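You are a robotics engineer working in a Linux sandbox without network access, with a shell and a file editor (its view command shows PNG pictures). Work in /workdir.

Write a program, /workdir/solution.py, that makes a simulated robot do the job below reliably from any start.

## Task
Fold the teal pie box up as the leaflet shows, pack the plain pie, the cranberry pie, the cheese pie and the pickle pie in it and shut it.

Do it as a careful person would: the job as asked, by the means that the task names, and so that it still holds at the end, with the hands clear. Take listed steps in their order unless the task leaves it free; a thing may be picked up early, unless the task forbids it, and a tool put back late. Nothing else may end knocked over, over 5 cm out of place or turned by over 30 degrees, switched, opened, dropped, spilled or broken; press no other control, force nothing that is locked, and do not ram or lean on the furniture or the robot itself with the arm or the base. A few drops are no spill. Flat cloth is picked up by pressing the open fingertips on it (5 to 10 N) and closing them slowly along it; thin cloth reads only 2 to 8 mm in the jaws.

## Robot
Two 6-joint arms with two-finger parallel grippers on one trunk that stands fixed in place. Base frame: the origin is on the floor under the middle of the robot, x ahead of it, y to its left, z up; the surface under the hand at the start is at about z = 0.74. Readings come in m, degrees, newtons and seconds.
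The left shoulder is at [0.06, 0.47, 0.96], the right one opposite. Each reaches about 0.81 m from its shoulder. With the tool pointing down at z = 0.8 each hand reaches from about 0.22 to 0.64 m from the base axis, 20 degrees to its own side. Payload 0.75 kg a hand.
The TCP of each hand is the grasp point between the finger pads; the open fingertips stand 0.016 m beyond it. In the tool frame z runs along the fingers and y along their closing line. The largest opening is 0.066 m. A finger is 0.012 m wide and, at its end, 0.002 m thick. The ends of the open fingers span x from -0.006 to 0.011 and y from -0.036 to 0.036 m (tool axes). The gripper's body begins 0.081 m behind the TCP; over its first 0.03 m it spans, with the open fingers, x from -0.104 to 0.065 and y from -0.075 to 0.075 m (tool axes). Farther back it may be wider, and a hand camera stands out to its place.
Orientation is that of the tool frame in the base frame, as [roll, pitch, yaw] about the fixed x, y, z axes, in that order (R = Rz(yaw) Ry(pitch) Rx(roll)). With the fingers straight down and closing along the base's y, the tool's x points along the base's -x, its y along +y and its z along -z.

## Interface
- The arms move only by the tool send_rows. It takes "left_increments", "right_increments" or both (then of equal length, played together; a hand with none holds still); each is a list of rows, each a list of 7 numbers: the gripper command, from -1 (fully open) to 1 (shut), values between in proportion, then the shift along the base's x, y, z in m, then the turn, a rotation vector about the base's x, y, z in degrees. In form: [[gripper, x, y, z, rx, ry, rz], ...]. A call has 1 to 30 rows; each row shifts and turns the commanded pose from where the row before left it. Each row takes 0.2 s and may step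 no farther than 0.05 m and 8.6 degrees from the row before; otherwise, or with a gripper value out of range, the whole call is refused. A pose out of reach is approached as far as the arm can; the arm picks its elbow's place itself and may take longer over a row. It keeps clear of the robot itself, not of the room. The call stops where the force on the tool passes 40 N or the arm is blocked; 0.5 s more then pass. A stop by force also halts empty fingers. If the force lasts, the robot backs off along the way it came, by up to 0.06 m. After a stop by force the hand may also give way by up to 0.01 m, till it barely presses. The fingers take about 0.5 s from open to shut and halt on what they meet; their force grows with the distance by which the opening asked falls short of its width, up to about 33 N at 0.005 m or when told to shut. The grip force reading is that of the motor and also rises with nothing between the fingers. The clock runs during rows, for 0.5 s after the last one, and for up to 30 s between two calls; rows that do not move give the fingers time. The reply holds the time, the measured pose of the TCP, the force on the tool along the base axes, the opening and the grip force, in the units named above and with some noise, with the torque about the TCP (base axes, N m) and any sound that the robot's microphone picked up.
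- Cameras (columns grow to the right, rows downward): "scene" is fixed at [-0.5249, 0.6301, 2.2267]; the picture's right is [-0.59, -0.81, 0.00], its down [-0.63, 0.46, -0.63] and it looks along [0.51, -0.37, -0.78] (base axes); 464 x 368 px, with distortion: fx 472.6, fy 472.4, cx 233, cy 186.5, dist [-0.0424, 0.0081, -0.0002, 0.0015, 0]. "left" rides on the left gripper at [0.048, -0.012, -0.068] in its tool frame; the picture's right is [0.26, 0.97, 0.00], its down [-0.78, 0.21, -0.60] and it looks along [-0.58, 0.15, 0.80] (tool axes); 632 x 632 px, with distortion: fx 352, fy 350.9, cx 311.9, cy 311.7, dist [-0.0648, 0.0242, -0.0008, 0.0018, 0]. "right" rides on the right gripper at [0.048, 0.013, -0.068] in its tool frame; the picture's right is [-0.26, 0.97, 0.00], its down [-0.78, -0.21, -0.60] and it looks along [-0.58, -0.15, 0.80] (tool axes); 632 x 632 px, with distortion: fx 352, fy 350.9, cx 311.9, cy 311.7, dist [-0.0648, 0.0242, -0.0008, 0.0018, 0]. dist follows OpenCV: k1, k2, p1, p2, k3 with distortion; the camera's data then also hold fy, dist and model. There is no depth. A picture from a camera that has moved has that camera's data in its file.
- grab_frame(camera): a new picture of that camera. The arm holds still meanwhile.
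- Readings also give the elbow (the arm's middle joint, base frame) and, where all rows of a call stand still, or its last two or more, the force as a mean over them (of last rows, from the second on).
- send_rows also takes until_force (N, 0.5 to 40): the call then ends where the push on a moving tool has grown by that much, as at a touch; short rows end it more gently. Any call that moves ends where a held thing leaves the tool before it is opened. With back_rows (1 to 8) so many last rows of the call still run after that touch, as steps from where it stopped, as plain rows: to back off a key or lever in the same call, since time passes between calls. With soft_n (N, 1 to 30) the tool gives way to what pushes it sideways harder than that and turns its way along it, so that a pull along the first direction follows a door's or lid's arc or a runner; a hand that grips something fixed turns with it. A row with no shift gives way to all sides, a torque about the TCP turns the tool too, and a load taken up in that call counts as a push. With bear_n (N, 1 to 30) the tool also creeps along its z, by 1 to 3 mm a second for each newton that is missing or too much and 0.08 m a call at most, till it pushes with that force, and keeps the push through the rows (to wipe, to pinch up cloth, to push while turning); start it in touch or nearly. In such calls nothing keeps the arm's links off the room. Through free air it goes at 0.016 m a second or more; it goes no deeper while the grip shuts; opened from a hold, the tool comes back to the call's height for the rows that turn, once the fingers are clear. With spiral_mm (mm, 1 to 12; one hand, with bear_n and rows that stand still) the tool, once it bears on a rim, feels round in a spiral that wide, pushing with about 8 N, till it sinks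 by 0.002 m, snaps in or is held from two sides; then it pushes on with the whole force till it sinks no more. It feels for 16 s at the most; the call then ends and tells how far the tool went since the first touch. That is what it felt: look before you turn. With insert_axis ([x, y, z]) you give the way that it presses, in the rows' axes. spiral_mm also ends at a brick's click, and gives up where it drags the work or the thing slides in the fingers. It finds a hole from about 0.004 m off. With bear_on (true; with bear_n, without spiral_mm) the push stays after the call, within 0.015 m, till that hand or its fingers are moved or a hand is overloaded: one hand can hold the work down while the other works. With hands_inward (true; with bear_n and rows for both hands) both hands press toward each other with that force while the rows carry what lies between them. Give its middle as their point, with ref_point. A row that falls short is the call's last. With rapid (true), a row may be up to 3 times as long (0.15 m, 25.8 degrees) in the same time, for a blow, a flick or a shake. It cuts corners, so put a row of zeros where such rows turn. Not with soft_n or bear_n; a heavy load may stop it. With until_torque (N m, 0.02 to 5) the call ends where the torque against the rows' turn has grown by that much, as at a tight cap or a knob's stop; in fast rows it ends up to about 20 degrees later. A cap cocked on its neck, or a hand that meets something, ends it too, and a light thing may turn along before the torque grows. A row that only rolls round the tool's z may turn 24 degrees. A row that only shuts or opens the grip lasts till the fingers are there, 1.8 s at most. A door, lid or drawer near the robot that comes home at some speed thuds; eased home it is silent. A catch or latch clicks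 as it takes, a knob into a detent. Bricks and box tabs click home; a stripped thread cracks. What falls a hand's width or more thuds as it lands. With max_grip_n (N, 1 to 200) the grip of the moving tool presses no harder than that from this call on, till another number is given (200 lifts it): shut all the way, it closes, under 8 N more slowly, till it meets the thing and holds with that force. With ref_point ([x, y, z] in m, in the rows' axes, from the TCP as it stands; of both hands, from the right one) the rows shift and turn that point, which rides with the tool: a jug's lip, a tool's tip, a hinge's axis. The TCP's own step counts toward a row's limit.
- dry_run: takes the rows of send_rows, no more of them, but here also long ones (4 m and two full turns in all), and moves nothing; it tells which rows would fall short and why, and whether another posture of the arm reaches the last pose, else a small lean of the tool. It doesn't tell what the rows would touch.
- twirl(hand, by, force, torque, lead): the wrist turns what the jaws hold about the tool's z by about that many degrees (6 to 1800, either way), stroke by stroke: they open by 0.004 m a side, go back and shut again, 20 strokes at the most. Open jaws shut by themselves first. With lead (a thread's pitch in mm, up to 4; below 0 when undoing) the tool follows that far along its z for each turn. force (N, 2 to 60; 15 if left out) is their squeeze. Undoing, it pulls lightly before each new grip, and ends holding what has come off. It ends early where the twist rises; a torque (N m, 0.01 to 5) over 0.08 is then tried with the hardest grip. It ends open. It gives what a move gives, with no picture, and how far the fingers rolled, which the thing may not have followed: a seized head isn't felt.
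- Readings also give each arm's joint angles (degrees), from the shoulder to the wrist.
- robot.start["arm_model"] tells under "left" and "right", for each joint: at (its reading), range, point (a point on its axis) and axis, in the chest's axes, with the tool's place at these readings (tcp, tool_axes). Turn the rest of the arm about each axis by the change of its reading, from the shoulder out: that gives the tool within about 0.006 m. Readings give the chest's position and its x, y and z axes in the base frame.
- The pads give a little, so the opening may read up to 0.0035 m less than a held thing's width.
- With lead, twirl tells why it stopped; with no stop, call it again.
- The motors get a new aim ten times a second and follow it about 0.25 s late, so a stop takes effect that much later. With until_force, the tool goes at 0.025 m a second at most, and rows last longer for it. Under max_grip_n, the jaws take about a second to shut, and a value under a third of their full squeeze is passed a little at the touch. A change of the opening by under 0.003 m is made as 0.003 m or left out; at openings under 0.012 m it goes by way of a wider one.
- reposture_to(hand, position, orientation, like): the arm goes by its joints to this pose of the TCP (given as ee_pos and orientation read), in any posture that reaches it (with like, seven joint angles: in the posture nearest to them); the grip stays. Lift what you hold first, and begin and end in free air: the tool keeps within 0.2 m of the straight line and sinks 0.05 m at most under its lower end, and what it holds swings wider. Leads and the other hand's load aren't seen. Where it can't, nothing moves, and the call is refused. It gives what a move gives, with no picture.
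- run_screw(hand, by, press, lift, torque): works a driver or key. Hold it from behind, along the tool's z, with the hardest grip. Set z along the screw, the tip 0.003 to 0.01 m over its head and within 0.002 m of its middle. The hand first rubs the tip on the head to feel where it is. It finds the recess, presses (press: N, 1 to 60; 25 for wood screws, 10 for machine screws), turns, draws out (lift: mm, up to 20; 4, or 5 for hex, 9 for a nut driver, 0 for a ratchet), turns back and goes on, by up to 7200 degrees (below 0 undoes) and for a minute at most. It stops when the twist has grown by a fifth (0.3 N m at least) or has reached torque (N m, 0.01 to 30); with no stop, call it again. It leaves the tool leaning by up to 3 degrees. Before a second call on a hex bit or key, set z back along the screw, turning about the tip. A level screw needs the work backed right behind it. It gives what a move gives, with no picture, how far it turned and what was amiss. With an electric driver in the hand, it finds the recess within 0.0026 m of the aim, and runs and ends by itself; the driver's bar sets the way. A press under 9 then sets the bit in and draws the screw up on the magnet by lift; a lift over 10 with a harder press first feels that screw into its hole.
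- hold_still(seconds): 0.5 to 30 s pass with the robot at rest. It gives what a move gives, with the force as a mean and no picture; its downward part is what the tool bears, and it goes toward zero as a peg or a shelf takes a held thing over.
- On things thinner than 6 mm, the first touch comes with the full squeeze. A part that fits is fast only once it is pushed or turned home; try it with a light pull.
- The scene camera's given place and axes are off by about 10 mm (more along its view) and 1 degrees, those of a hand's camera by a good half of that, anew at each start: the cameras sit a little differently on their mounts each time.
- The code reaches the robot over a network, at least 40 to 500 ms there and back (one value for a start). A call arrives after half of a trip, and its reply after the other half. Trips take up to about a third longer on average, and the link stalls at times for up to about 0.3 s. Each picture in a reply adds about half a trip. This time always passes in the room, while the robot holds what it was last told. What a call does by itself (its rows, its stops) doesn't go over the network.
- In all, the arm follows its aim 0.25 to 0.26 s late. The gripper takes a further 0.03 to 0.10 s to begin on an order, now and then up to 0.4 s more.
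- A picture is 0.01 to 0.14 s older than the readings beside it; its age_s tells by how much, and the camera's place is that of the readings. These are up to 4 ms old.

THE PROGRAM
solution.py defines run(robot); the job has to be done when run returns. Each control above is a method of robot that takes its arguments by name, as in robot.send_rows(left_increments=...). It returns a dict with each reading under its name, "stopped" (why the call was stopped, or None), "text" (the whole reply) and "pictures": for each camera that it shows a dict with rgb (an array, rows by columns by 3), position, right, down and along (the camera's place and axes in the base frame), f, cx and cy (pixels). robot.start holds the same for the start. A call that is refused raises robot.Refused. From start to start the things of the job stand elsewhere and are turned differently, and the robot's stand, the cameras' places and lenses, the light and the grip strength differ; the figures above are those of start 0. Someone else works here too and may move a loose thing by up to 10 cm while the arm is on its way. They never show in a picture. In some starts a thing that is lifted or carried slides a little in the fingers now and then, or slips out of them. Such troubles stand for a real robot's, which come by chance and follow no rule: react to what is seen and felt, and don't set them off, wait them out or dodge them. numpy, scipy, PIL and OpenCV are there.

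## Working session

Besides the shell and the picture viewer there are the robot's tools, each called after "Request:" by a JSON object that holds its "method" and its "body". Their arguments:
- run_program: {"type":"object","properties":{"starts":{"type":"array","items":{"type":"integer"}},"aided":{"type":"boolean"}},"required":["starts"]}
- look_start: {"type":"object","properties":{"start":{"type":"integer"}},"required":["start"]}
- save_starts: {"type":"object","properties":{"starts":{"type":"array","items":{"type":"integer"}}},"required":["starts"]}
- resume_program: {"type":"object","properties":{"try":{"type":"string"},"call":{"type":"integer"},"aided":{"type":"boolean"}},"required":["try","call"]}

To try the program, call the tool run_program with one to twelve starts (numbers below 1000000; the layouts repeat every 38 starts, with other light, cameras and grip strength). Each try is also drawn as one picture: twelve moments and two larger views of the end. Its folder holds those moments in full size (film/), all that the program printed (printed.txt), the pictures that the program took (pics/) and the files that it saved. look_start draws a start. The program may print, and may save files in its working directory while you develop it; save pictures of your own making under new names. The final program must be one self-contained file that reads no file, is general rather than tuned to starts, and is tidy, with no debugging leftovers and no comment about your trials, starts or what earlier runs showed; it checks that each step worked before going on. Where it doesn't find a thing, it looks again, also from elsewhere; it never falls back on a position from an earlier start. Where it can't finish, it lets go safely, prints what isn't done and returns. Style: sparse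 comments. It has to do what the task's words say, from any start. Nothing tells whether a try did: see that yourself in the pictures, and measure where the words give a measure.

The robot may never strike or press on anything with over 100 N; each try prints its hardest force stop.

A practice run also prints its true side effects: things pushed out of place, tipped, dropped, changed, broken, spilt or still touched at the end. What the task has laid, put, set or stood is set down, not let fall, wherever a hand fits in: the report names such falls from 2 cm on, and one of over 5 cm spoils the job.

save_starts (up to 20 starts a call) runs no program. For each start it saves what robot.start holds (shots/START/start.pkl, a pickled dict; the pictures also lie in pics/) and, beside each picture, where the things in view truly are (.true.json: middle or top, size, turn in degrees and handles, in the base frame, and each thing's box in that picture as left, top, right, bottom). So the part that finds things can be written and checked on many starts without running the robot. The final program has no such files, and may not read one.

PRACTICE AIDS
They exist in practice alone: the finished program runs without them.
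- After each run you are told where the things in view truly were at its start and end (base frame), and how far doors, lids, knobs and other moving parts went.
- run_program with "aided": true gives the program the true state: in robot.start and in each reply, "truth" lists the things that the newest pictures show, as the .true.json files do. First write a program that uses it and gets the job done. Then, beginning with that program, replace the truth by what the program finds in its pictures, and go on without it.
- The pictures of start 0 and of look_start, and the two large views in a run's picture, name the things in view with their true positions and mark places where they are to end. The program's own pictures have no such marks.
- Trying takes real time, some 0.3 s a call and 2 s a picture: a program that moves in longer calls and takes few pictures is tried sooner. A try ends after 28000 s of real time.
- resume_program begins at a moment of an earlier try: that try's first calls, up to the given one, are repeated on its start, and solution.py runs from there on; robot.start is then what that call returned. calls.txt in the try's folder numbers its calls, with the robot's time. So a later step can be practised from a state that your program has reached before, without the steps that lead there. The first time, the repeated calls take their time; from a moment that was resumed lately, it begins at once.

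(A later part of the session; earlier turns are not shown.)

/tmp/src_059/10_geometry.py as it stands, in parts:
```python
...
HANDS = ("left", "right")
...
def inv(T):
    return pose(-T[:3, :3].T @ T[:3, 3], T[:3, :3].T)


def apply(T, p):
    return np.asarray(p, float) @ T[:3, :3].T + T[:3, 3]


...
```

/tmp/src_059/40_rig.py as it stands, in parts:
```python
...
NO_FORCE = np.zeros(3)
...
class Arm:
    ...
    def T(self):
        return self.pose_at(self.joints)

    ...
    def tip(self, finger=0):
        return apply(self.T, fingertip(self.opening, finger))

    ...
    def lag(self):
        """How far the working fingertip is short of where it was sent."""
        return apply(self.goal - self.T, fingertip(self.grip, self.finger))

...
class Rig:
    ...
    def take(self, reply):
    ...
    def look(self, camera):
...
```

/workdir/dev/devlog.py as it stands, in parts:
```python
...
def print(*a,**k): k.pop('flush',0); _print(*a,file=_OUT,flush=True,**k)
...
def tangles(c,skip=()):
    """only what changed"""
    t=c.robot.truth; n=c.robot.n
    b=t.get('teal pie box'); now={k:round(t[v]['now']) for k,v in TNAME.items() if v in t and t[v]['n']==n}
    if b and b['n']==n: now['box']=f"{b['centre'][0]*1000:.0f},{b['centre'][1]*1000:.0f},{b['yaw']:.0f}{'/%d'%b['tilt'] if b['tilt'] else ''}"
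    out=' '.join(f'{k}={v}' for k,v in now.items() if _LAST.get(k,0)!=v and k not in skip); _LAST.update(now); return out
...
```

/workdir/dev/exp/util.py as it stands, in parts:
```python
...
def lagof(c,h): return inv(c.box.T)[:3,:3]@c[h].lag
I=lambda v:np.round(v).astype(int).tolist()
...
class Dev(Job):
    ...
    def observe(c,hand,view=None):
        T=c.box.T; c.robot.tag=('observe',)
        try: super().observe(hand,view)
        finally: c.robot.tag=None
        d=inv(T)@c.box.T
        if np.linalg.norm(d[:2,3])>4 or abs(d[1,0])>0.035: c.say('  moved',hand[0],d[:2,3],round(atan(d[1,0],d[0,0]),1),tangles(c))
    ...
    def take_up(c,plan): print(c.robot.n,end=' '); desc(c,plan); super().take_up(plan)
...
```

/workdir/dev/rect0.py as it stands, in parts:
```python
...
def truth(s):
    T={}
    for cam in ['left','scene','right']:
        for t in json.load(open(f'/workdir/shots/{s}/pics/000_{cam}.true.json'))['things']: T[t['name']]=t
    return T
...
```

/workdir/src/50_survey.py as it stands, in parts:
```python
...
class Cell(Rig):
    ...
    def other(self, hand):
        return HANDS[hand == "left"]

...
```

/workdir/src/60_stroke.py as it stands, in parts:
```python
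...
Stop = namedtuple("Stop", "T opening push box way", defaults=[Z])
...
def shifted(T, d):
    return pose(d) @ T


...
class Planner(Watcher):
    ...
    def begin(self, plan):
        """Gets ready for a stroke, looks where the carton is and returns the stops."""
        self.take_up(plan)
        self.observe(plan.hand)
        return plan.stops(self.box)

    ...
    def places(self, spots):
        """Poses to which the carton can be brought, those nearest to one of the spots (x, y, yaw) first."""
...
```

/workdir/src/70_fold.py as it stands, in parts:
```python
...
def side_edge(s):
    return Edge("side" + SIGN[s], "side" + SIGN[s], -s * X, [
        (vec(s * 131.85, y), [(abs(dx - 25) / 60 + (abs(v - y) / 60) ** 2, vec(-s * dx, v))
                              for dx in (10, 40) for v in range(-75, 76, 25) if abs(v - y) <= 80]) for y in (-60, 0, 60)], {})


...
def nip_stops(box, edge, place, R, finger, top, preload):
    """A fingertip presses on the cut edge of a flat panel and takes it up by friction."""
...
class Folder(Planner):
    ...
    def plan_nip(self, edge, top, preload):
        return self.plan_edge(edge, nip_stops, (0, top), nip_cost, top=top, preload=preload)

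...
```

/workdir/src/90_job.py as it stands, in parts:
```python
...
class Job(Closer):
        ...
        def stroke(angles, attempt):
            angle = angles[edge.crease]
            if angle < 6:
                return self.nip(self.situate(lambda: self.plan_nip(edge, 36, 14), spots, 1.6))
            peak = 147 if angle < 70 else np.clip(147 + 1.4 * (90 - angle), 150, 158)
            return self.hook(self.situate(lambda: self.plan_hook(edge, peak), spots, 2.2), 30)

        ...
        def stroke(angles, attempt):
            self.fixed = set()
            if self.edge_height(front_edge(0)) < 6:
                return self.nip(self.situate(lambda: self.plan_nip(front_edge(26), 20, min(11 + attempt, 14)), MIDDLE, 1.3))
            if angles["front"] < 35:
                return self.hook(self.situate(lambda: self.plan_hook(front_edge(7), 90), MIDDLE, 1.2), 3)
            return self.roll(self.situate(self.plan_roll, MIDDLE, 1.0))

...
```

```bash
cd /workdir && cat src/77_pies.py src/80_close.py src/90_job.py
```

```text
# ---------------------------------------------------------------- the pies

PIE_FORCE, FULL_FORCE, PIE_WIDTH = 4.0, 200.0, 2 * PIE_RADIUS
PACKED_TOP = CARD + PIE_HEIGHT
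SLOTS = [vec(x, y, PACKED_TOP) for y in (38, -34) for x in (36, -36)]


def pie_grasp(top, heading, tilt):
    """The tool's pose with upright pads on the sides of a pie."""
    R = rot(Z * heading) @ rot(Y * tilt) @ aim(-Z, X)
    return pose(top - Z * 14 - R @ vec(TIP_X, 0, TIP_Z - 7.5), R)


def carry_stops(box, source, target, tilt, headings):
    """Above the pie, round it, shut; up, across and down; open and away."""
    way = np.linspace(source, target, 7)
    P = box.outline()
    below = P[np.linalg.norm(P[:, None, :2] - np.linspace(source, target, 30)[:, :2], axis=-1).min(1) < 60, 2]
    level = max(below.max(initial=0), PIE_TOP + 5) + 16 + PIE_HEIGHT
    first, last = pie_grasp(source, headings[0], tilt), pie_grasp(target, headings[1], tilt)
    across = [pie_grasp(vec(*p[:2], level), heading, tilt) for p, heading in zip(way, np.linspace(*headings, 7))]
    return [Stop(T, opening, NO_FORCE, box) for T, opening in [
        (shifted(first, Z * 55), MAX_OPEN), (first, MAX_OPEN), (shifted(first, Z * 12), PIE_WIDTH), *((T, PIE_WIDTH) for T in across),
        (shifted(last, Z * 25), PIE_WIDTH), (last, PIE_WIDTH + 9), (shifted(last, Z * 30), PIE_WIDTH + 9),
        (shifted(last, Z * 70), PIE_WIDTH + 9)]]


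class Packer(LidFolder):
    def pie_grasps(self, hand, top, tilt, opening):
        """The headings, best first with their costs, from which a hand gets at a pie."""
        headings, found = np.arange(-180, 180, 15.0), []
        ends = np.array([pie_grasp(top, heading, tilt) for heading in headings])
        room = np.minimum(*(ease(inverses(hand, pose(Z * z) @ ends) - self[hand].errors[:6]) for z in (0, 70)))
        for heading, T, slack in zip(headings[room > 3], ends[room > 3], room[room > 3]):
            stops = [Stop(shifted(T, Z * z), opening, NO_FORCE, self.box) for z in (0, 25)]
            Q = self.joints_along(hand, stops)
            gap = -1 if Q is None else self.room_along(hand, Q, stops, ["floor"])
            if gap >= 0:
                found.append((6 / slack + 3 / (gap + 2), heading))
        return sorted(found)[:5]

    def plan_carry(self, kind, slot):
        source, groups = self.pies.pop(kind), []
        for hand in HANDS:
            options = []
            for tilt in range(-42, 43, 7):
                picks = self.pie_grasps(hand, source, tilt, MAX_OPEN)
                options += [(a + b + (tilt / 45) ** 2 + abs(end - start) / 400, 0,
                             lambda box, how=(tilt, (start, end)): carry_stops(box, self.pies.get(kind, source), box.at(*slot), *how))
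                            for b, heading in (self.pie_grasps(hand, self.box.at(*slot), tilt, PIE_WIDTH + 9) if picks else ())
                            for a, start in picks for end in (heading - 360, heading, heading + 360) if abs(end - start) < 200]
            groups.append((hand, options, ["floor"], None, 6))
        plan = self.best_of(groups)
        self.pies[kind] = source
        return plan

    def carry(self, plan, kind, slot):
        """Takes a pie where it is seen and sets it down in its slot."""
        hand, arm = plan.hand, self[plan.hand]
        self.take_up(plan)
        top, share = fit_pie(self.look(hand), self.pies[kind], 3.0)
        if share < 0.4 or np.linalg.norm(top - self.pies[kind]) > 16:
            raise Astray(f"the {kind} pie is not where it was")
        self.pies[kind] = top
        stops = plan.stops(self.box)
        self.stroke(hand, [stops[1]._replace(T=shifted(stops[1].T, Z * 28))])
        self.home_in(hand, 1.5)
        self.stroke(hand, stops[1:2], step=4)
        self.grip(hand, 0, 8, max_grip_n=PIE_FORCE)
        held = apply(inv(arm.T), top)
        shut = [stop._replace(opening=0) for stop in stops]
        for part, step in ((shut[2:3], 4), (shut[3:-4], 12)):
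            if abs(arm.opening - PIE_WIDTH) > 7:
                raise Astray(f"the {kind} pie is not in the fingers")
            self.stroke(hand, part, step=step, turn=4, carrying=True)
            self.pies[kind] = apply(arm.T, held)
        view = self.look(hand)
        top, share = fit_pie(view, self.pies[kind], 4.0)
        held = apply(inv(arm.T), top) if share > 0.3 else held
        self.observe(hand, view)
        down = pose(self.box.at(*slot) - stops[-3].T[:3, :3] @ held, stops[-3].T[:3, :3])
        self.stroke(hand, [Stop(shifted(down, Z * 14), 0, NO_FORCE, None)], carrying=True)
        self.home_in(hand, 1.5, carrying=True)
        self.stroke(hand, [Stop(down, 0, NO_FORCE, None)], step=2.5, carrying=True)
        self.pies[kind] = self.box.at(*slot)
        self.grip(hand, PIE_WIDTH + 9, 3)
        self.stroke(hand, [Stop(shifted(down, Z * z), PIE_WIDTH + 9, NO_FORCE, None) for z in (30, 70)])
        self.grip(hand, MAX_OPEN, 2, max_grip_n=FULL_FORCE)
# ---------------------------------------------------------------- shutting the lid

LID_AJAR = 70.0
# The front hand's tilt, place and push; the rear hand's tilt and downward push.
SHUTTING = ((30, -115, 0, 29, 3), (30, -100, 1.5, 29, 3), (30, -90, 3, 29, 3), (34, -82, 4.5, 29, 4), (40, -76, 6, 29, 5),
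            (42, -75, 6, 29, 6), (42, -75, 6, 26, 8), (42, -75, 6, 23, 10), (42, -76, 6, 20, 12), (42, -78, 6, 17, 12),
            (42, -86, 3, 15, 11), (42, -110, 0, 14, 10), (42, -130, 0, 10, 12), (42, -130, 0, 8, 15))


def fork(end, tilt, yaw, flip):
    """A tool orientation in the box frame that points at the rear (end 1) or front (-1) with one finger over the other, and the lower finger."""
    R = rot(Z * yaw) @ aim(vec(0, -end * sin(tilt), -cos(tilt)), flip * X)
    return R, -end * flip


def rear_stops(box, u, yaw, flip):
    """The lower finger sets the back wall upright; then the hand turns about it, and the upper finger brings the lid over."""
    def stop(tilt, y, force, back=90.0, z=36.0):
        R, low = fork(1, tilt, yaw * tilt / 70, flip)
        T = pose(vec(u, y, z) - R @ fingertip(MAX_OPEN, low), R)
        tip = apply(T, fingertip(MAX_OPEN + 2 * TIP_THICK, -low)) - vec(0, 91.5 + 44.9 * cos(back), CARD / 2 + 44.9 * sin(back))
        shape = box.bent({"back": back, "lid": max(atan(tip[2], tip[1]) + 1 - back, box.angles["lid"])})
        return Stop(box.T @ T, MAX_OPEN, box.way(0, -force, 0) - Z * 3 * cos(tilt) * (force > 0), shape, -box.way(*Y))

    back, lid = box.angles["back"], box.angles["lid"]
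    far = 132 + 44.9 * cos(back) + (100 - 44.9 * sin(back)) / np.tan(np.radians(np.clip(back + lid, 40, 89)))
    return [stop(68, far, 0, back)] + [stop(68, y, f, b) for y, f, b in zip(np.linspace(far - 18, 93, 5), (0, 1, 2, 4, 7), np.linspace(back, 90, 5))] + \
        [stop(tilt, 93, force) for tilt, force in ((60, 8), (52, 8), (44, 7), (37, 5), (31, 3))]


def fence_stops(box, u, yaw, flip):
    """The shut fingers stand against the front wall."""
    R = box.T[:3, :3] @ fork(-1, 46, yaw, flip)[0]
    T = touching(box, "front", u, -124, R, 0, 0)
    return [Stop(shifted(T, box.way(0, -25, 30)), 0, NO_FORCE, box), Stop(shifted(T, box.way(0, -6, 0)), 0, NO_FORCE, box), Stop(T, 0, NO_FORCE, box)]


def horn_stops(box, u, yaw, flip):
    """The back of the shut fingers pushes the flap's edge in over the front wall and leads it down like a shoehorn."""
    def stop(tilt, y, force, z=58.0):
        R, low = fork(-1, tilt, yaw, flip)
        return Stop(box.T @ pose(vec(u, y, z) - R @ fingertip(2 * TIP_THICK, -low), R), 0, box.way(0, force, 0), box)

    return [stop(32, -140, 0, 62)] + [stop(*row[:3]) for row in SHUTTING] + [stop(42, -150, 0, 90)]


def press_stops(box, u, yaw, flip):
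    """The rear hand turns on about its lower finger, so that the upper one presses the lid down; the last three stops leave it."""
    def stop(tilt, forward, down, y=93.0, z=36.0):
        R, low = fork(1, tilt, yaw * tilt / 70, flip)
        shape = box.bent({"back": 90, "lid": np.interp(tilt, [8, 31], [90, LID_AJAR]), "flap": 90})
        return Stop(box.T @ pose(vec(u, y, z) - R @ fingertip(MAX_OPEN, low), R), MAX_OPEN, box.way(0, -forward, -down), shape)

    return [stop(tilt, force + 1, down) for _, _, force, tilt, down in SHUTTING] + \
        [stop(10, 0, 0, 98, 40), stop(14, 0, 0, 110, 70), stop(25, 0, 0, 135, 115)]


class Closer(Packer):
    def plan_shut(self):
        """Plans for the rear and the front hand, with the joint cost in the first; None if either has none."""
        ajar = {"back": 90, "lid": LID_AJAR}
        hows = [(abs(u) / 30 + (yaw / 20) ** 2, (u, yaw, flip)) for u in (0, -20, 20) for yaw in range(-20, 21, 10) for flip in (-1, 1)]
        rear, front = HANDS[::1 if cos(self.box.yaw) > 0 else -1]
        pushes = self.choose(rear, [(k, -how[2], lambda box, how=how: rear_stops(box, *how) + press_stops(box, *how)) for k, how in hows],
                             ["back", "lid"], tries=30)
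        guides = self.choose(front, [(k, 0, lambda box, how=how: fence_stops(box, *how) + horn_stops(box.bent(ajar | {"flap": 90}), *how))
                                     for k, how in hows], ["front", "ridge", "inner", "flap", "lid"], tries=30)
        return pushes and guides and pushes._replace(cost=(pushes.cost + guides.cost) / 2, hold=guides)

    def shut(self, plan):
        """Brings the lid over with its wings inside the sides, tucks the flap in and presses the lid home."""
        rear, front, count = plan.hand, plan.hold.hand, len(SHUTTING)
        self.take_up(plan._replace(hold=None))
        self.observe(rear)
        pushes = plan.stops(self.box)[:-count - 3]
        fence = self.begin(plan.hold)[:3]
        self.stroke(front, fence)
        self.duet({rear: pushes, front: [fence[-1]._replace(push=-0.8 * stop.push * [1, 1, 0]) for stop in pushes]})
        self.box = self.box.bent({"back": 90, "lid": LID_AJAR})
        guides = plan.hold.stops(self.box)[3:]
        self.stroke(front, [fence[1], guides[0]])
        self.observe(front)
        guides, pushes = plan.hold.stops(self.box)[4:], plan.stops(self.box)[-count - 3:]
        extra, turn = np.zeros((2, 3)), self.box.T[:3, :3]
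        for push, guide in zip(pushes[:count], guides):
            self.duet({hand: [stop._replace(T=shifted(stop.T, turn @ e))] for hand, stop, e in zip((rear, front), (push, guide), extra)}, 4)
            lags = np.array([self[rear].lag, self[front].lag]) @ turn - extra
            lags[1, 1] -= lags[0, 1]
            extra = np.clip(extra + 0.6 * lags * [0, 1, 1], [[0, -9, -12], [0, -5, -5]], [[0, 5, 5], [0, 12, 12]])
        self.pause(20)
        self.duet({rear: pushes[count:], front: guides[-1:] * 3})
        self.box = self.box.bent({"lid": 90, "flap": 90})
        return front
# ---------------------------------------------------------------- the job

# Places (x, y, yaw) at which the arms get at the carton well.
NEAR_SIDE, FAR_SIDE, MIDDLE = [(430, 70, 28), (440, 10, -28)], [(335, 60, 24), (335, 20, -24)], [(385, 45, -4)]
PACKING = [(345, -10, 0)]
LID_RANGE = {"back": (0, 95), "lid": (0, 100)}


class Job(Closer):
    def recover(self, doubts):
        """Draws the hands back and finds the carton anew."""
        for _ in range(3):
            try:
                for hand in sorted(HANDS, key=lambda h: h in self.holding):
                    self.back_off(hand)
                hand = min(HANDS, key=lambda h: np.linalg.norm(SHOULDER[h] - self.box.T[:3, 3]))
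                self.park(self.other(hand))
                return self.inspect(hand, doubts, 2)
            except Astray as error:
                last = error
        raise Trouble(last)

    def work(self, what, done, doubts, stroke, tries=6):
        """Makes strokes, looking at the result of each, until a step is seen to be done."""
        self.in_vain = []
        for attempt in range(tries + 1):
            before = self.box.angles
            if done(before):
                return
            if attempt == tries:
                raise Trouble(what)
            try:
                hand = stroke(before, attempt)
                self.back_off(hand)
                self.inspect(hand, doubts)
                self.wary = True
            except Astray:
                self.recover(doubts)
                self.wary = False
            gained = sum(abs(self.box.angles[crease] - before[crease]) for crease in doubts) > 5
            self.in_vain = [] if gained or self.last_way is None else self.in_vain + [self.last_way]

    def edge_height(self, edge):
        return self.box.point(edge.panel, *edge.places[0][0])[2] - TABLE - CARD / 2

    def fold_side(self, s):
        edge, spots = side_edge(s), FAR_SIDE if s * cos(self.box.yaw) > 0 else NEAR_SIDE

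        def stroke(angles, attempt):
            angle = angles[edge.crease]
            if angle < 6:
                return self.nip(self.situate(lambda: self.plan_nip(edge, 36, 14), spots, 1.6))
            peak = 147 if angle < 70 else np.clip(147 + 1.4 * (90 - angle), 150, 158)
            return self.hook(self.situate(lambda: self.plan_hook(edge, peak), spots, 2.2), 30)

        self.work(f"the {edge.crease} wall is not up", lambda a: a[edge.crease] > 84,
                  {edge.crease: (0, 108)} | {ear + SIGN[s]: (-60, 20) for ear in ("fear", "bear")}, stroke, 9)

    def fold_ear(self, ear):
        self.work(f"the {ear} ear is not in", lambda a: a[ear] > 68, {ear: (-60, 105)},
                  lambda _, attempt: self.sweep(self.situate(lambda: self.plan_ear(ear, min(134 + 4 * attempt, 146)), MIDDLE, 1.45), 8))

    def fold_front(self):
        def stroke(angles, attempt):
            self.fixed = set()
            if self.edge_height(front_edge(0)) < 6:
                return self.nip(self.situate(lambda: self.plan_nip(front_edge(26), 20, min(11 + attempt, 14)), MIDDLE, 1.3))
            if angles["front"] < 35:
                return self.hook(self.situate(lambda: self.plan_hook(front_edge(7), 90), MIDDLE, 1.2), 3)
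            return self.roll(self.situate(self.plan_roll, MIDDLE, 1.0))

        self.work("the front wall is not locked", lambda a: self.fixed and a["front"] > 80,
                  {"front": (0, 99), "ridge": (0, 99), "inner": (0, 108)}, stroke, 9)

    def raise_lid(self):
        edge = lid_edge("lid", {"back": 11, "flap": 5})

        def stroke(angles, attempt):
            if self.edge_height(edge) < 24:
                return self.nip(self.situate(lambda: self.plan_nip(edge, min(30 + 3 * attempt, 39), 8), MIDDLE, 1.1))
            return self.play_plan(self.situate(lambda: self.plan_raise(min(6 + attempt, 10)), MIDDLE, 1.3), -6, 30)

        self.work("the back wall is not up", lambda a: a["back"] > 33, LID_RANGE | {"flap": (-30, 45)}, stroke)

    def fold_hem(self, panel, enough, bend):
        def stroke(angles, attempt):
            if angles[panel] < 58 or panel == "flap":
                return self.play_plan(self.situate(lambda: self.plan_bend(panel, bend + 2 * attempt), MIDDLE, 1.4), -6, 3)
            return self.play_plan(self.situate(lambda: self.plan_clamp(panel, min(160 + 2 * attempt, 168)), MIDDLE, 1.6), -3, 10)

        self.work(f"the lid's {panel} is not folded in", lambda a: a[panel] > enough, LID_RANGE | {panel: (-15, 120)}, stroke)

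    def packed(self, kind):
        return np.abs(apply(inv(self.box.T), self.pies[kind])[:2]).max() < 47

    def plan_packing(self):
        """A plan for the first pie, if there is one for each of them and for the lid after that."""
        before, plans = dict(self.pies), [self.plan_shut()]
        for kind, slot in zip(PIES, self.slots()):
            if plans[-1]:
                plans.append(self.plan_carry(kind, slot))
                self.pies[kind] = self.box.at(*slot)
        self.pies = before
        return plans[-1] and max(plans, key=lambda plan: plan.cost)

    def slots(self):
        shoulder = min(SHOULDER.values(), key=lambda p: np.linalg.norm(p - self.pies[PIES[-1]]))
        return sorted(SLOTS, key=lambda slot: -np.linalg.norm(self.box.at(*slot) - shoulder))

    def pack(self, kind, slot):
        for _ in range(4):
            source = self.pies[kind]
            try:
                plan = self.plan_carry(kind, slot)
                if plan is None:
                    break
                self.carry(plan, kind, slot)
                top, share = fit_pie(self.look(plan.hand), self.pies[kind])
                self.pies[kind] = top
                if share > 0.3 and self.packed(kind):
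                    return
            except Astray:
                for hand in HANDS:
                    self.back_off(hand)
            if not self.seek_pies([kind], [self.pies[kind], source, (source + self.box.at(*slot)) / 2]):
                break
            if self.packed(kind):
                return
        raise Trouble(f"the {kind} pie is not packed")

    def pack_pies(self):
        for hand in HANDS:
            self.let_go(hand)
        self.situate(self.plan_packing, PACKING, 3.6)
        for kind, slot in zip(PIES, self.slots()):
            self.pack(kind, slot)

    def shut_lid(self):
        def stroke(angles, attempt):
            plan = self.plan_shut()
            if plan is None:
                raise Trouble("no way to reach the lid")
            return self.shut(plan)

        self.work("the lid is not shut", lambda a: a["back"] + a["lid"] > 177, {"back": (30, 96), "lid": (10, 99), "flap": (30, 100)}, stroke, 3)

    def steps(self):
        far = lambda: 1 if cos(self.box.yaw) > 0 else -1
        return [
            ("finding the things", self.survey),
            ("folding up the sides", lambda: [self.fold_side(s * far()) for s in (1, -1)]),
            ("folding in the front ears", lambda: [self.fold_ear("fear" + n) for n in SIGN.values()]),
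            ("locking the front wall", self.fold_front),
            ("folding in the back ears", lambda: [self.fold_ear("bear" + n) for n in SIGN.values()]),
            ("raising the back wall", self.raise_lid),
            ("folding the wings", lambda: [self.fold_hem("wing" + n, 89, 124) for n in SIGN.values()]),
            ("folding the flap", lambda: self.fold_hem("flap", 48, 106)),
            ("packing the pies", self.pack_pies),
            ("shutting the lid", self.shut_lid),
        ]

    def withdraw(self):
        for act in (self.back_off, self.park):
            for hand in sorted(HANDS, key=lambda h: h in self.holding):
                try:
                    act(hand)
                except Trouble as error:
                    print(f"The {hand} hand is not clear: {error}")


def run(robot):
    job = Job(robot)
    steps = job.steps()
    for index, (_, step) in enumerate(steps):
        try:
            step()
        except (Trouble, robot.Refused) as error:
            print(f"Stopped: {error}. Not done: {', '.join(name for name, _ in steps[index:])}.")
            break
    else:
        print("The box is folded, packed and shut.")
    if job.box is not None:
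        job.withdraw()
```

```bash
cd /workdir && cat dev/exp/mu.py && cat dev/exp/util.py && cat dev/build.py && python3 dev/nips.py 62 2>&1 | tail -50
```

```text
QUICK=1
def run(robot):
    c=begin(robot,Dev); edge=side_edge(-1); edge=edge._replace(places=edge.places[1:2])
    for h in HANDS: c.look(h)
    plan=c.plan_nip(edge,36,14); c.take_up(plan); h=plan.hand; arm=c[h]; f=plan.finger; c.observe(h)
    R=plan.stops(c.box)[1].T[:3,:3]
    def side():
        return c.robot.truth['left side']['now']
    for P,lat in ((9,0),(9,-2),(9,2),(9,-4),(12,-2),(6,-1)):
        box=c.box; along=box.way(0,1,0); B=inv(box.T)
        stops=nip_stops(box,edge,edge.places[0][0],R,f,14,P)
        stops=[s._replace(push=s.push+along*lat*(i>=4)) for i,s in enumerate(stops)]
        c.stroke(h,stops[:1])
        for part in (stops[1:3],stops[3:4],stops[4:5]): c.stroke(h,part,step=3.5)
        out=[f'o{arm.opening:.1f}']; extra=0
        for stop in stops[5:-2]:
            c.stroke(h,[stop._replace(T=shifted(stop.T,extra*stop.way))]); lag=arm.lag-extra*stop.way
            t=apply(B,arm.tip(f)); out.append(f'{side():.1f} y{t[1]:.1f} z{t[2]:.1f} o{arm.opening:.1f}')
            if np.linalg.norm(lag)>15: break
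            extra=np.clip(extra+0.7*lag@stop.way,-5,10)
        else:
            c.stroke(h,stops[-2:])
        print(c.robot.n,P,lat,' | '.join(out))
        c.stroke(h,[Stop(shifted(arm.T,Z*25),44,NO_FORCE,None)]); print('   rest',side())
import time as _t, traceback as _tb
def lagof(c,h): return inv(c.box.T)[:3,:3]@c[h].lag
I=lambda v:np.round(v).astype(int).tolist()
def desc(c,plan):
    if plan is None: return print('no plan')
    s=plan.stops(c.box); T=inv(c.box.T)@s[1].T; Q=c.joints_along(plan.hand,s); hold=plan.hold
    print(f'PLAN {plan.cost:.2f} {plan.hand[0]}{plan.finger:+d} at {I(T[:3,3])} z {I(T[:3,2]*100)} y {I(T[:3,1]*100)} ease {-1 if Q is None else ease(Q).min():.0f}', '' if hold is None else f'hold {I(hold[:2,3])}')
def truths(c):
    t=c.robot.truth; return {k:t[n]['now'] for k,n in TNAME.items() if n in t and t[n]['n']==c.robot.n}
class Dev(Job):
    verbose=False
    def say(c,*a): print(c.robot.n,*a,flush=True)
    def inspect(c,hand,doubts,least=1):
        n=c.robot.n; c.robot.tag=('inspect',doubts)
        try: super().inspect(hand,doubts,least)
        finally: c.robot.tag=None
        t=truths(c); a=c.box.angles
        c.say('SEE',hand[0],I(c.box.T[:2,3]),round(c.box.yaw),' '.join(f'{k}={a[k]:.0f}/{t.get(k,np.nan):.0f}'+'!'*int(abs(a[k]-t.get(k,a[k]))>4.5) for k in CREASES if k in doubts and k not in c.fixed or abs(a[k]-t.get(k,a[k]))>4.5),'||',tangles(c,doubts))
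    def observe(c,hand,view=None):
        T=c.box.T; c.robot.tag=('observe',)
        try: super().observe(hand,view)
        finally: c.robot.tag=None
        d=inv(T)@c.box.T
        if np.linalg.norm(d[:2,3])>4 or abs(d[1,0])>0.035: c.say('  moved',hand[0],d[:2,3],round(atan(d[1,0],d[0,0]),1),tangles(c))
    def pause(c,s):
        if s:
            h=next((h for h in HANDS if h in c.holding),None) or 'left'; w=c.other(h); c.look('scene'); c.say('  peak',tangles(c),'lag',lagof(c,w))
        super().pause(s)
    def drive(c,hand,stops,**k):
        ok=super().drive(hand,stops,**k)
        if not ok or k.get('follow'): c.look('scene'); c.say('  drive',ok,'lag',lagof(c,hand),tangles(c))
        return ok
    def take_up(c,plan): print(c.robot.n,end=' '); desc(c,plan); super().take_up(plan)
    def recover(c,doubts): c.say('RECOVER',_tb.format_exc().splitlines()[-1][:150]); super().recover(doubts)
    def slide_box(c,T): c.say('SLIDE to',I(T[:2,3]),round(atan(T[1,0],T[0,0]))); return super().slide_box(T)
    def work(c,what,*a):
        c.say('==',what); super().work(what,*a)
    def carry(c,plan,kind,slot):
        p=lambda:I(np.array(c.robot.truth[kind+' pie']['centre'])*1000) if kind+' pie' in c.robot.truth else None
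        c.say('CARRY',kind,I(c.pies[kind]),p())
        try: super().carry(plan,kind,slot)
        except Astray as e: c.say('  astray',e); raise
def tr(c,cam,tag=''):
    c.look(cam); print(c.robot.n,tag,'||',tangles(c))
def job(robot,first=0,last=99):
    t0=_t.time(); c=begin(robot,Dev)
    for i,(name,step) in enumerate(c.steps()):
        if first<=i<=last:
            try: step()
            except Exception as e:
                c.say('FAILED',name,repr(e)); 
                if not isinstance(e,Trouble): print(*_tb.format_exc().splitlines()[-7:-1],sep='\n')
                break
            ckpt(c,f's{i}')
    else: c.say('DONE')
    c.withdraw(); c.look('scene'); _LAST.clear(); c.say('END',tangles(c),f'real {_t.time()-t0:.0f}')
    return c
"""build.py [EXP [RUN:CKPT]]"""
import sys, glob, base64, pickle
parts=[open(f).read() for f in sorted(glob.glob('/workdir/src/*.py'))]
if len(sys.argv)>1:
    res=''
    if len(sys.argv)>2:
        r,name=sys.argv[2].split(':'); f=glob.glob(f'/workdir/runs/{r if "_" in r else "%03d_*"%int(r)}')[0]
        if name.isdigit():
            L=open(f+'/log.pkl','rb')
            while (e:=pickle.load(L))['n']!=int(name): pass
            b=e['note']['state']
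        else: b=open(f+f'/ck_{name}.pkl','rb').read()
        res=base64.b64encode(b).decode()
        print('resume',f,'call',pickle.loads(b)['n'])
    parts.append(f'RESUME="{res}"\n'+open('/workdir/dev/devlog.py').read()); parts.append(open('/workdir/dev/exp/util.py').read()); parts.append(open(f'/workdir/dev/exp/{sys.argv[1]}.py').read())
open('/workdir/solution.py','w').write('\n\n'.join(p.rstrip('\n')+'\n' for p in parts))
compile(open('/workdir/solution.py').read(),'solution.py','exec')
lead 1.7 drop 2.7 near +1 _start0 55 l-1 at 132 -4 4 lean 13 roll 16 ask 7 P14 F 16,-0,0 | z7 in2 F18; z10 in0 F20; z13 in0 F20; True side+=34 box=439,121,34
lead 1.8 drop 2.2 near +1 _start0 106 r-1 at -132 64 4 lean 17 roll 13 ask 7 P14 F 19,-1,-1 | z5 in2 F12; z7 in-0 F18; z8 in-2 F10; False side-=10 box=438,119,34
lead 1.9 drop 1.1 near +0 _start0 182 r-1 at -2 -185 4 lean 13 roll 7 ask 10 P11 F 16,2,5 | z11 in1 F13; z21 in-0 F14; z34 in2 F14; False ridge=34 inner=-1
lead 1.2 drop 3.6 near +0 _start0 290 l+1 at -33 346 4 lean 16 roll 22 ask -1 P8 F 10,-7,4 | z31 in1 F9; z56 in1 F10; z82 in1 F9; True ridge=55 inner=72
lead 1.1 drop 2.9 near -1 start20 75 l-1 at 132 57 3 lean 11 roll 18 ask 3 P14 F 14,-4,7 | z8 in3 F17; z11 in1 F25; z13 in1 F23; False side+=6 box=343,71,-10
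lead 1.1 drop 2.9 near -1 start20 92 l-1 at 131 58 4 lean 12 roll 18 ask 3 P14 F 13,-4,5 | z7 in3 F18; z11 in1 F23; z14 in2 F20; True side+=32
lead 1.7 drop 1.8 near +1 start20 152 r-1 at -132 67 3 lean 18 roll 11 ask 7 P14 F 16,2,0 | z3 in3 F12; z6 in-0 F14; z10 in-1 F14; False
lead 1.7 drop 4.0 near +1 start20 170 r+1 at -132 63 4 lean 12 roll -25 ask 6 P14 F 16,1,-2 | z5 in3 F13; z7 in0 F14; z9 in-1 F16; True side-=30 box=422,58,24
lead 0.8 drop 3.7 near +0 start20 259 r-1 at -3 -185 4 lean 16 roll 23 ask -2 P11 F 16,4,3 | z11 in1 F12; z23 in0 F11; z34 in1 F12; False ridge=35 inner=2
lead 1.0 drop 3.8 near +0 start20 483 l+1 at -37 347 4 lean 16 roll 23 ask 1 P8 F 11,-4,8 | z30 in1 F9; z54 in0 F10; z82 in0 F9; True front=50 lid=44
lead 1.1 drop 3.6 near +1 start24 51 l-1 at 131 -4 4 lean 17 roll 22 ask 0 P14 F 16,-1,4 | z8 in4 F19; z12 in1 F22; z15 in2 F24; False side+=4 box=321,183,-6
lead 2.7 drop 3.7 near +1 start24 80 l+1 at 132 -64 4 lean 16 roll -23 ask 11 P14 F 14,-2,7 | z9 in3 F19; z11 in1 F21; z14 in1 F22; True side+=33 box=343,175,-6
lead 3.6 drop 6.0 near -1 start24 136 r+1 at -133 -56 6 lean 13 roll -39 ask 18 P14 F 18,0,-1 | z6 in2 F14; z7 in0 F16; z12 in-2 F16; False side-=19
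lead 1.8 drop 3.9 near +1 start31 90 l+1 at 131 -2 5 lean 13 roll -24 ask 6 P14 F 15,-4,5 | z6 in5 F18; z12 in1 F24; z13 in1 F25; False box=417,104,11
lead 2.2 drop 4.9 near +1 start31 104 l-1 at 133 -2 6 lean 16 roll 31 ask 6 P14 F 17,-3,9 | z8 in1 F22; z11 in0 F22; z16 in0 F23; False box=416,103,11
lead 1.2 drop 1.2 near -1 start31 120 l-1 at 131 59 3 lean 12 roll 7 ask 6 P14 F 16,-3,4 | z7 in3 F22; z9 in1 F22; z12 in0 F21; False side+=1 box=414,104,12
lead 2.1 drop 6.9 near +1 start31 135 l+1 at 132 -2 7 lean 14 roll -46 ask 4 P14 F 16,-5,8 | z11 in2 F21; z14 in1 F22; z16 in1 F20; True side+=33 box=414,104,13
lead 1.1 drop 2.5 near +1 start31 201 r+1 at -132 8 2 lean 16 roll -15 ask 3 P14 F 12,8,-2 | z5 in1 F13; z7 in0 F13; z26 in55 F-3; False fear+=-34 box=418,104,15
lead 1.2 drop 2.4 near +1 start31 213 r-1 at -132 7 2 lean 16 roll 14 ask 3 P14 F 13,4,3 | z3 in2 F12; z7 in-1 F14; z11 in-1 F14; False box=418,104,14
lead 1.1 drop 2.4 near +1 start31 229 r+1 at -132 6 2 lean 15 roll -14 ask 3 P14 F 16,2,-1 | z3 in1 F13; z7 in-0 F15; z11 in-2 F14; False box=419,104,15
lead 1.2 drop 1.0 near +1 start31 263 r+1 at -132 -0 1 lean 20 roll 6 ask -5 P14 F 16,1,-1 | z3 in1 F15; z7 in-0 F14; z11 in-1 F13; False box=419,80,23
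lead 1.2 drop 1.0 near +1 start31 281 r-1 at -131 -1 1 lean 20 roll -6 ask -5 P14 F 17,-0,-2 | z2 in2 F14; z7 in-0 F16; z10 in-1 F14; False box=420,80,23
lead 1.2 drop 0.9 near +1 start31 294 r-1 at -132 -0 1 lean 21 roll -6 ask -5 P14 F 17,2,-2 | z3 in1 F17; z5 in-0 F15; z10 in-1 F15; False
lead 2.4 drop 6.8 near +1 start31 308 r+1 at -132 5 4 lean 15 roll -45 ask 5 P14 F 16,1,1 | z5 in2 F7; z9 in-0 F14; z12 in-1 F15; False box=421,80,23
lead 1.8 drop 1.0 near +1 start31 337 r-1 at -132 4 1 lean 13 roll 6 ask 10 P14 F 18,0,-2 | z2 in2 F17; z3 in-1 F17; z6 in-2 F16; False side-=2 box=406,99,32
lead 0.8 drop 2.1 near +1 _start8 97 l+1 at 132 6 3 lean 16 roll 13 ask -1 P14 F 19,7,2 | z5 in2 F19; z9 in0 F19; z13 in0 F20; True side+=36 box=270,69,32
lead 1.1 drop 1.4 near -1 _start8 148 r-1 at -130 -57 4 lean 12 roll 8 ask 5 P14 F 18,-0,0 | z5 in4 F15; z6 in0 F16; z9 in-1 F17; True side-=44 box=351,79,26
lead 0.9 drop 1.5 near +0 _start8 239 r-1 at -3 -185 4 lean 20 roll 9 ask 2 P11 F 15,0,6 | z11 in1 F13; z22 in1 F14; z34 in3 F12; False ridge=33 inner=-1
lead 1.6 drop 2.1 near +0 _start8 348 l+1 at 27 353 2 lean 17 roll 12 ask -6 P8 F 17,-8,16 | z27 in1 F9; z53 in0 F11; z81 in1 F11; True fear-=88 flap=3
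```

```bash
cd /workdir && cat dev/ang.py dev/p.py; ls runs/ | tail -15; cat runs/067_start31/printed.txt | cut -c1-220 | tail -40
```

```text
"""ang.py RUN START FROM TO names... : true angles at every call"""
exec(open('/workdir/dev/lib.py').read())
d=f'/workdir/runs/{int(sys.argv[1]):03d}_start{sys.argv[2]}'; a,b=int(sys.argv[3]),int(sys.argv[4]); names=sys.argv[5:]
f=open(d+'/log.pkl','rb'); last=None
while True:
    try: e=pickle.load(f)
    except EOFError: break
    if e['n']>b: break
    r=e['reply']
    if e['n']<a or not r.get('truth'): continue
    t=tang({x['name'].replace('teal pie box ',''):x for x in r['truth']})
    s=' '.join(f"{k}={t[k]:.1f}" for k in names if k in t)
    if s!=last: print(e['n'],s,*([f"t{r['clock']:.0f} o{r['left_grip_width']*1000:.1f}/{r['right_grip_width']*1000:.1f} ff{r['left_finger_force']:.0f}/{r['right_finger_force']:.0f}"] if 'clock' in r and 'left_grip_width' in r else []))
    last=s
"""p.py RUN [START] [FROM [TO]] : compact log"""
import sys,glob,re,os
a=sys.argv[1:]+['*','0','99999'][len(sys.argv)-2:]
for d in sorted(glob.glob(f'/workdir/runs/{int(a[0]):03d}_start{a[1]}')):
    print('####',os.path.basename(d)); seen={}; last=''
    for l in open(d+'/dev.txt'):
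        l=l.rstrip(); m=re.match(r'(\d+) ',l)
        if re.search('CKPT|stops so far|^ +[~^]+$',l): continue
        def f(m):
            k,v=m[1],m[2]; e,t=(float(x) for x in v.split('/')); o=seen.get(k); seen[k]=(e,t)
            return '' if o and abs(o[0]-e)<5 and abs(o[1]-t)<5 else m[0]
        if ' SEE ' in l: l=re.sub(r' ([a-z]+[+-]?)=(-?\d+/-?\d+)!',f,l)
        if m and not int(a[2])<=int(m[1])<=int(a[3]): continue
        l=re.sub(r'  +',' ',l).replace(', ',',').replace('. ',' ').replace('.]',']').replace('[ ','[').replace('<run_path>.','')
        l=re.sub(r'\(the readings.*|; the commanded.*| \|\| *$| ease \d+','',l); l=re.sub(r'(lag )\[(.*?)\]',lambda m:'lag '+','.join(str(round(float(x))) for x in m[2].split()),l)
        if 'PLAN' in l and not os.environ.get('V'): l=re.sub(r' z \[.*?\] y \[.*?\]','',l)
        if l.split(' ',1)[-1]!=last: print(l[:160])
        last=l.split(' ',1)[-1]
059_start20
059_start27
059_start33
060_start2
061_start2
062_start0
062_start20
062_start24
062_start31
062_start8
063_start0
064_start0
065_start0
066_start31
067_start31
```

```bash
cd /workdir && cat runs/067_start31/dev.txt | cut -c1-260; cat dev/devlog.py
```

```text
254 PLAN 1.70 r-1 at [-124, -5, 24] z [33, -15, -93] y [93, -10, 34] ease 14 hold [13, 2]
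272 9 0 o45.5 | 0.9 y-1.3 z1.8 o45.9 | 1.7 y-1.4 z2.8 o45.5 | 2.5 y-1.4 z3.2 o45.9 | 4.8 y-1.1 z5.0 o45.9 | 7.9 y-1.1 z7.2 o45.9 | -0.0 y-6.2 z15.9 o43.9 | 0.0 y-25.1 z19.1 o43.9
   rest 0.0
283 9 -2 o45.9 | 0.4 y0.0 z1.6 o45.9 | 1.3 y-0.0 z2.2 o45.9 | 3.8 y-0.1 z4.2 o45.5 | 6.1 y-0.1 z6.2 o45.9 | 0.1 y-3.0 z10.7 o43.9 | 0.1 y-32.1 z20.6 o43.9
   rest 0.1
293 9 2 o45.9 | 0.1 y1.5 z1.2 o45.9 | 0.6 y1.6 z1.7 o45.5 | 4.0 y1.4 z4.3 o45.5 | 6.6 y1.6 z6.4 o45.5 | 0.1 y-8.4 z18.9 o43.9
   rest 0.1
306 9 -4 o45.5 | 0.1 y0.1 z1.1 o45.9 | 1.7 y-2.2 z2.6 o45.9 | 1.6 y-4.0 z3.8 o46.2 | 2.5 y-4.2 z5.3 o46.2 | 4.3 y-4.0 z6.5 o46.2 | 6.8 y-4.4 z8.7 o45.9 | 9.2 y-4.0 z10.5 o45.9
   rest 0.1
317 12 -2 o46.2 | 0.1 y1.4 z1.3 o46.2 | 0.5 y1.4 z1.6 o46.2 | 4.9 y1.4 z4.9 o46.2 | 6.9 y1.5 z6.1 o46.2 | 7.5 y1.1 z7.2 o45.9 | 0.2 y-47.5 z20.8 o43.9
   rest 0.2
327 6 -1 o45.2 | 0.8 y0.7 z1.9 o45.2 | 1.6 y0.8 z2.6 o45.2 | 3.9 y0.5 z4.5 o45.2 | 4.9 y0.6 z5.3 o45.2 | 0.7 y-21.7 z14.1 o43.9
   rest 0.7
import pickle as _pk, base64 as _b64
np.set_printoptions(precision=1, suppress=True, linewidth=200)
_OUT=open('dev.txt','a'); _print=print
def print(*a,**k): k.pop('flush',0); _print(*a,file=_OUT,flush=True,**k)
class Logged:
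    def __init__(s, robot):
        s.robot, s.start, s.Refused, s.f, s.n, s.truth, s.note, s.tag = robot, robot.start, robot.Refused, open('log.pkl', 'wb'), 0, {}, None, None
        s.put('start', {}, robot.start)
    def put(s, name, kw, r):
        for t in r.get('truth', []) or []: s.truth[t['name'].replace('teal pie box ', '')] = dict(t, n=s.n)
        r = dict(r); r['pictures'] = {k: dict(c, rgb=cv2.imencode('.png', c['rgb'], [cv2.IMWRITE_PNG_COMPRESSION,1])[1].ravel()) for k, c in r.get('pictures', {}).items()}
        _pk.dump(dict(name=name, kw=kw, reply=r, n=s.n, tag=s.tag, note=s.note() if s.note else None), s.f); s.f.flush()
    def __getattr__(s, name):
        def call(**kw):
            r = getattr(s.robot, name)(**kw); s.n += 1; s.put(name, kw, r)
            for l in r["text"].splitlines():
                if "out of reach" in l or not l.startswith(("left","right","clock","chest","taken","truth","stops so far")) and "stops so far" not in l: print(s.n,"!",l[:150])
            return r
        return call
def _state(c):
    d={k:v for k,v in c.__dict__.items() if k not in ('robot','arms','box','last_views')}
    d['arms']={h:dict(c[h].__dict__) for h in HANDS}; d['box']=None if c.box is None else (c.box.T,dict(c.box.angles)); d['n']=c.robot.n; d['truth']=c.robot.truth
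    return d
def ckpt(c,name):
    _pk.dump(_state(c),open(f'ck_{name}.pkl','wb')); print(c.robot.n,'CKPT',name)
def begin(robot,cls=None):
    robot=Logged(robot); c=(cls or Cell)(robot)
    if RESUME:
        d=_pk.loads(_b64.b64decode(RESUME)); robot.n=d.pop('n'); robot.truth=d.pop('truth')
        for h,a in d.pop('arms').items(): c[h].__dict__.update(a)
        if 'left_ee_pos' in robot.start:
            if robot.start.get('clock',0)>0: [c[h].update(robot.start) for h in HANDS]
        T,ang=d.pop('box'); c.box=Carton(0,0,0,ang); c.box.T=T; d.pop('verbose',0); d.pop('fixtures',0); c.__dict__.update(d); [c.look(h) for h in HANDS if hasattr(robot.robot,"grab_frame") and not globals().get("QUICK")]
    robot.note=lambda:dict(state=_pk.dumps(_state(c)),box=None if c.box is None else (c.box.T.copy(),dict(c.box.angles)),**{h:dict(errors=c[h].errors,mount=c[h].mount,aimed=c[h].aimed,command=c[h].command) for h in HANDS})
    return c
TNAME={'side-':'left side','side+':'right side','fear-':'left front ear','fear+':'right front ear','bear-':'left back ear','bear+':'right back ear','front':'front wall','ridge':'wall top','inner':'inner wall','back':'back wall','lid':'lid','wing-':'left lid wing','wing+':'right lid wing','flap':'lid flap'}
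_LAST={}
def tangles(c,skip=()):
    """only what changed"""
    t=c.robot.truth; n=c.robot.n
    b=t.get('teal pie box'); now={k:round(t[v]['now']) for k,v in TNAME.items() if v in t and t[v]['n']==n}
    if b and b['n']==n: now['box']=f"{b['centre'][0]*1000:.0f},{b['centre'][1]*1000:.0f},{b['yaw']:.0f}{'/%d'%b['tilt'] if b['tilt'] else ''}"
    out=' '.join(f'{k}={v}' for k,v in now.items() if _LAST.get(k,0)!=v and k not in skip); _LAST.update(now); return out
FING={}
def show(c,tag,cam=None):
    if cam: c.look(cam)
    s=' | '.join(f"{h[0]} tip {apply(inv(c.box.T),c[h].tip(FING.get(h,0)))} lag {inv(c.box.T)[:3,:3]@apply(c[h].goal-c[h].T,Z*TIP_Z)} F {inv(c.box.T)[:3,:3]@c[h].force}" for h in HANDS if np.abs(c[h].aimed-PARK).max()>1)
    print(c.robot.n,tag,s,'||',tangles(c) if cam else '')
```

```bash
cd /workdir && cat > dev/exp/mu.py <<'EOF'
QUICK=1
HOLD_FORCE=27.0
def run(robot):
    c=begin(robot,Dev); edge=side_edge(-1); edge=edge._replace(places=edge.places[1:2])
    for h in HANDS: c.look(h)
    plan=c.plan_nip(edge,36,14); c.take_up(plan); h=plan.hand; arm=c[h]; f=plan.finger; c.observe(h); m=c[c.other(h)]
    R=plan.stops(c.box)[1].T[:3,:3]
    def side():
        return c.robot.truth['left side']['now']
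    for P,top,hold in ((22,14,0),(18,14,0),(18,11,120)):
        box=c.box; B=inv(box.T)
        stops=nip_stops(box,edge,edge.places[0][0],R,f,top,P)
        c.stroke(h,stops[:1])
        for part in (stops[1:3],stops[3:4],stops[4:5]): c.stroke(h,part,step=3.5)
        out=[f'F{I(B[:3,:3]@arm.force)} H{I(B[:3,:3]@m.force)} hl{I(lagof(c,m.hand))}']; extra=0
        for stop in stops[5:-2]:
            c.stroke(h,[stop._replace(T=shifted(stop.T,extra*stop.way))]); lag=arm.lag-extra*stop.way
            t=apply(B,arm.tip(f)); out.append(f'{side():.1f} {t[0]:.1f},{t[1]:.1f},{t[2]:.1f}')
            if np.linalg.norm(lag)>15: break
            extra=np.clip(extra+0.7*lag@stop.way,-5,10)
        else:
            out.append(f'F{I(B[:3,:3]@arm.force)} H{I(B[:3,:3]@m.force)} hl{I(lagof(c,m.hand))}')
            for k in range(hold//30):
                c.take(c.robot.hold_still(seconds=30)); c.look('scene'); t=apply(B,arm.tip(f)); out.append(f'h {side():.1f} {t[0]:.1f},{t[1]:.1f},{t[2]:.1f}')
            c.stroke(h,[stops[5]._replace(push=stops[5].push*0.5),stops[3],stops[1]])
        print(c.robot.n,P,' | '.join(out))
        c.stroke(h,[Stop(shifted(arm.T,Z*25),44,NO_FORCE,None)]); c.look('scene'); print('   rest',side(),tangles(c))
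        c.stroke(h,stops[:1]); c.observe(h)
EOF
python3 dev/build.py mu 062_start31:252
```

```text
resume /workdir/runs/062_start31 call 252
```

Request:
{"method": "resume_program", "body": {"try": "062_start31", "call": 252, "aided": true}}

```text
start 31: the program crashed; ended at 617 s after 11 calls; force stops 0; side effects: pie box is still touched; pie box left side is still touched; picture: runs/068_start31/film.png
truly, at the start (base frame, m): teal pie box middle [0.501, 0.212, 0.741], turned 13.0 degrees; plain pie middle [0.571, -0.145, 0.76], turned -154.0 degrees; teal pie box inside top [0.501, 0.214, 0.743], turned 13.0 degrees; cranberry pie middle [0.492, -0.184, 0.76], turned -114.0 degrees; cheese pie middle [0.61, -0.224, 0.76], turned -74.0 degrees; pickle pie middle [0.531, -0.263, 0.76], turned -34.0 degrees; teal pie box left side middle [0.395, 0.187, 0.741], turned to 0.0 degrees (shut 90.0, open 0.0); teal pie box left front ear middle [0.422, 0.073, 0.741], turned to -0.0 degrees (shut 90.0, open 0.0); teal pie box left back ear middle [0.369, 0.298, 0.741], turned to 0.0 degrees (shut 90.0, open 0.0); teal pie box front wall middle [0.528, 0.101, 0.741], turned to -0.0 degrees (shut 90.0, open 0.0); teal pie box back wall middle [0.475, 0.323, 0.741], turned to -0.0 degrees (shut 90.0, open 0.0); teal pie box wall top middle [0.533, 0.076, 0.741], turned to -0.0 degrees (shut 90.0, open 0.0); teal pie box inner wall middle [0.539, 0.051, 0.741], turned to 0.0 degrees (shut 90.0, open 0.0); teal pie box left lid wing middle [0.353, 0.41, 0.741], turned to 0.0 degrees (shut 90.0, open 0.0); teal pie box right side middle [0.608, 0.237, 0.741], turned to 0.0 degrees (shut 90.0, open 0.0); teal pie box lid middle [0.45, 0.429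, 0.741], turned to 0.0 degrees (shut 90.0, open 0.0)
truly, at the end (base frame, m): teal pie box middle [0.419, 0.081, 0.741], turned 23.0 degrees; plain pie middle [0.571, -0.145, 0.76], turned -154.0 degrees; teal pie box inside top [0.419, 0.082, 0.743], turned 23.0 degrees; cheese pie middle [0.61, -0.224, 0.76], turned -74.0 degrees; pickle pie middle [0.531, -0.263, 0.76], turned -34.0 degrees; teal pie box left side middle [0.319, 0.037, 0.742], turned to 0.1 degrees (shut 90.0, open 0.0); teal pie box right side middle [0.498, 0.114, 0.764], turned to 92.3 degrees (shut 90.0, open 0.0); teal pie box left back ear middle [0.274, 0.142, 0.742], turned to 0.3 degrees (shut 90.0, open 0.0); teal pie box left front ear middle [0.365, -0.07, 0.742], turned to 0.3 degrees (shut 90.0, open 0.0); teal pie box right back ear middle [0.468, 0.22, 0.764], turned to -34.2 degrees (shut 90.0, open 0.0); teal pie box back wall middle [0.374, 0.186, 0.742], turned to 0.1 degrees (shut 90.0, open 0.0); teal pie box front wall middle [0.464, -0.024, 0.742], turned to 0.1 degrees (shut 90.0, open 0.0); teal pie box right front ear middle [0.557, 0.018, 0.765], turned to -34.1 degrees (shut 90.0, open 0.0); teal pie box inner wall middle [0.485, -0.072, 0.742], turned to -0.0 degrees (shut 90.0, open 0.0); teal pie box left lid wing middle [0.238, 0.249, 0.742], turned to 0.0 degrees (shut 90.0, open 0.0); teal pie box lid middle [0.331, 0.286, 0.742], turned to -0.1 degrees (shut 90.0, open 0.0)
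truly, parts that move: teal pie box left side turns from 90 (shut) to 0 (open) degrees: 0 at the start, 0 to 0.1 on the way, 0.1 at the end; teal pie box left front ear turns from 90 (shut) to 0 (open) degrees: -0 at the start, -0 to 0.3 on the way, 0.3 at the end; teal pie box left back ear turns from 90 (shut) to 0 (open) degrees: 0 at the start, 0 to 0.3 on the way, 0.3 at the end; teal pie box front wall turns from 90 (shut) to 0 (open) degrees: -0 at the start, -0 to 0.1 on the way, 0.1 at the end; teal pie box back wall turns from 90 (shut) to 0 (open) degrees: -0 at the start, -0.1 to 0.1 on the way, 0.1 at the end; teal pie box wall top turns from 90 (shut) to 0 (open) degrees: -0 at the start, -0 to -0 on the way, -0 at the end; teal pie box inner wall turns from 90 (shut) to 0 (open) degrees: 0 at the start, 0 to 0 on the way, -0 at the end; teal pie box left lid wing turns from 90 (shut) to 0 (open) degrees: 0 at the start, 0 to 0 on the way, 0 at the end
Traceback (most recent call last):
  File "solution.py", line 2590, in run
    for part in (stops[1:3],stops[3:4],stops[4:5]): c.stroke(h,part,step=3.5)
                                                    ~~~~~~~~^^^^^^^^^^^^^^^^^
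  File "solution.py", line 1628, in stroke
    self.play(tracks, **options)
    ~~~~~~~~~^^^^^^^^^^^^^^^^^^^
  File "solution.py", line 999, in play
    raise Astray(short[0])
<run_path>.Astray: out of reach, approached as far as the arm can: row 4 (row 4: the arm would meet the other arm; short by 0.004 m and 0.0 degrees)
```

```bash
cd /workdir && sed -i 's/plan=c.plan_nip(edge,36,14)/plan=c.plan_nip(edge,20,22)/' dev/exp/mu.py && python3 dev/build.py mu 062_start31:252
```

```text
resume /workdir/runs/062_start31 call 252
```

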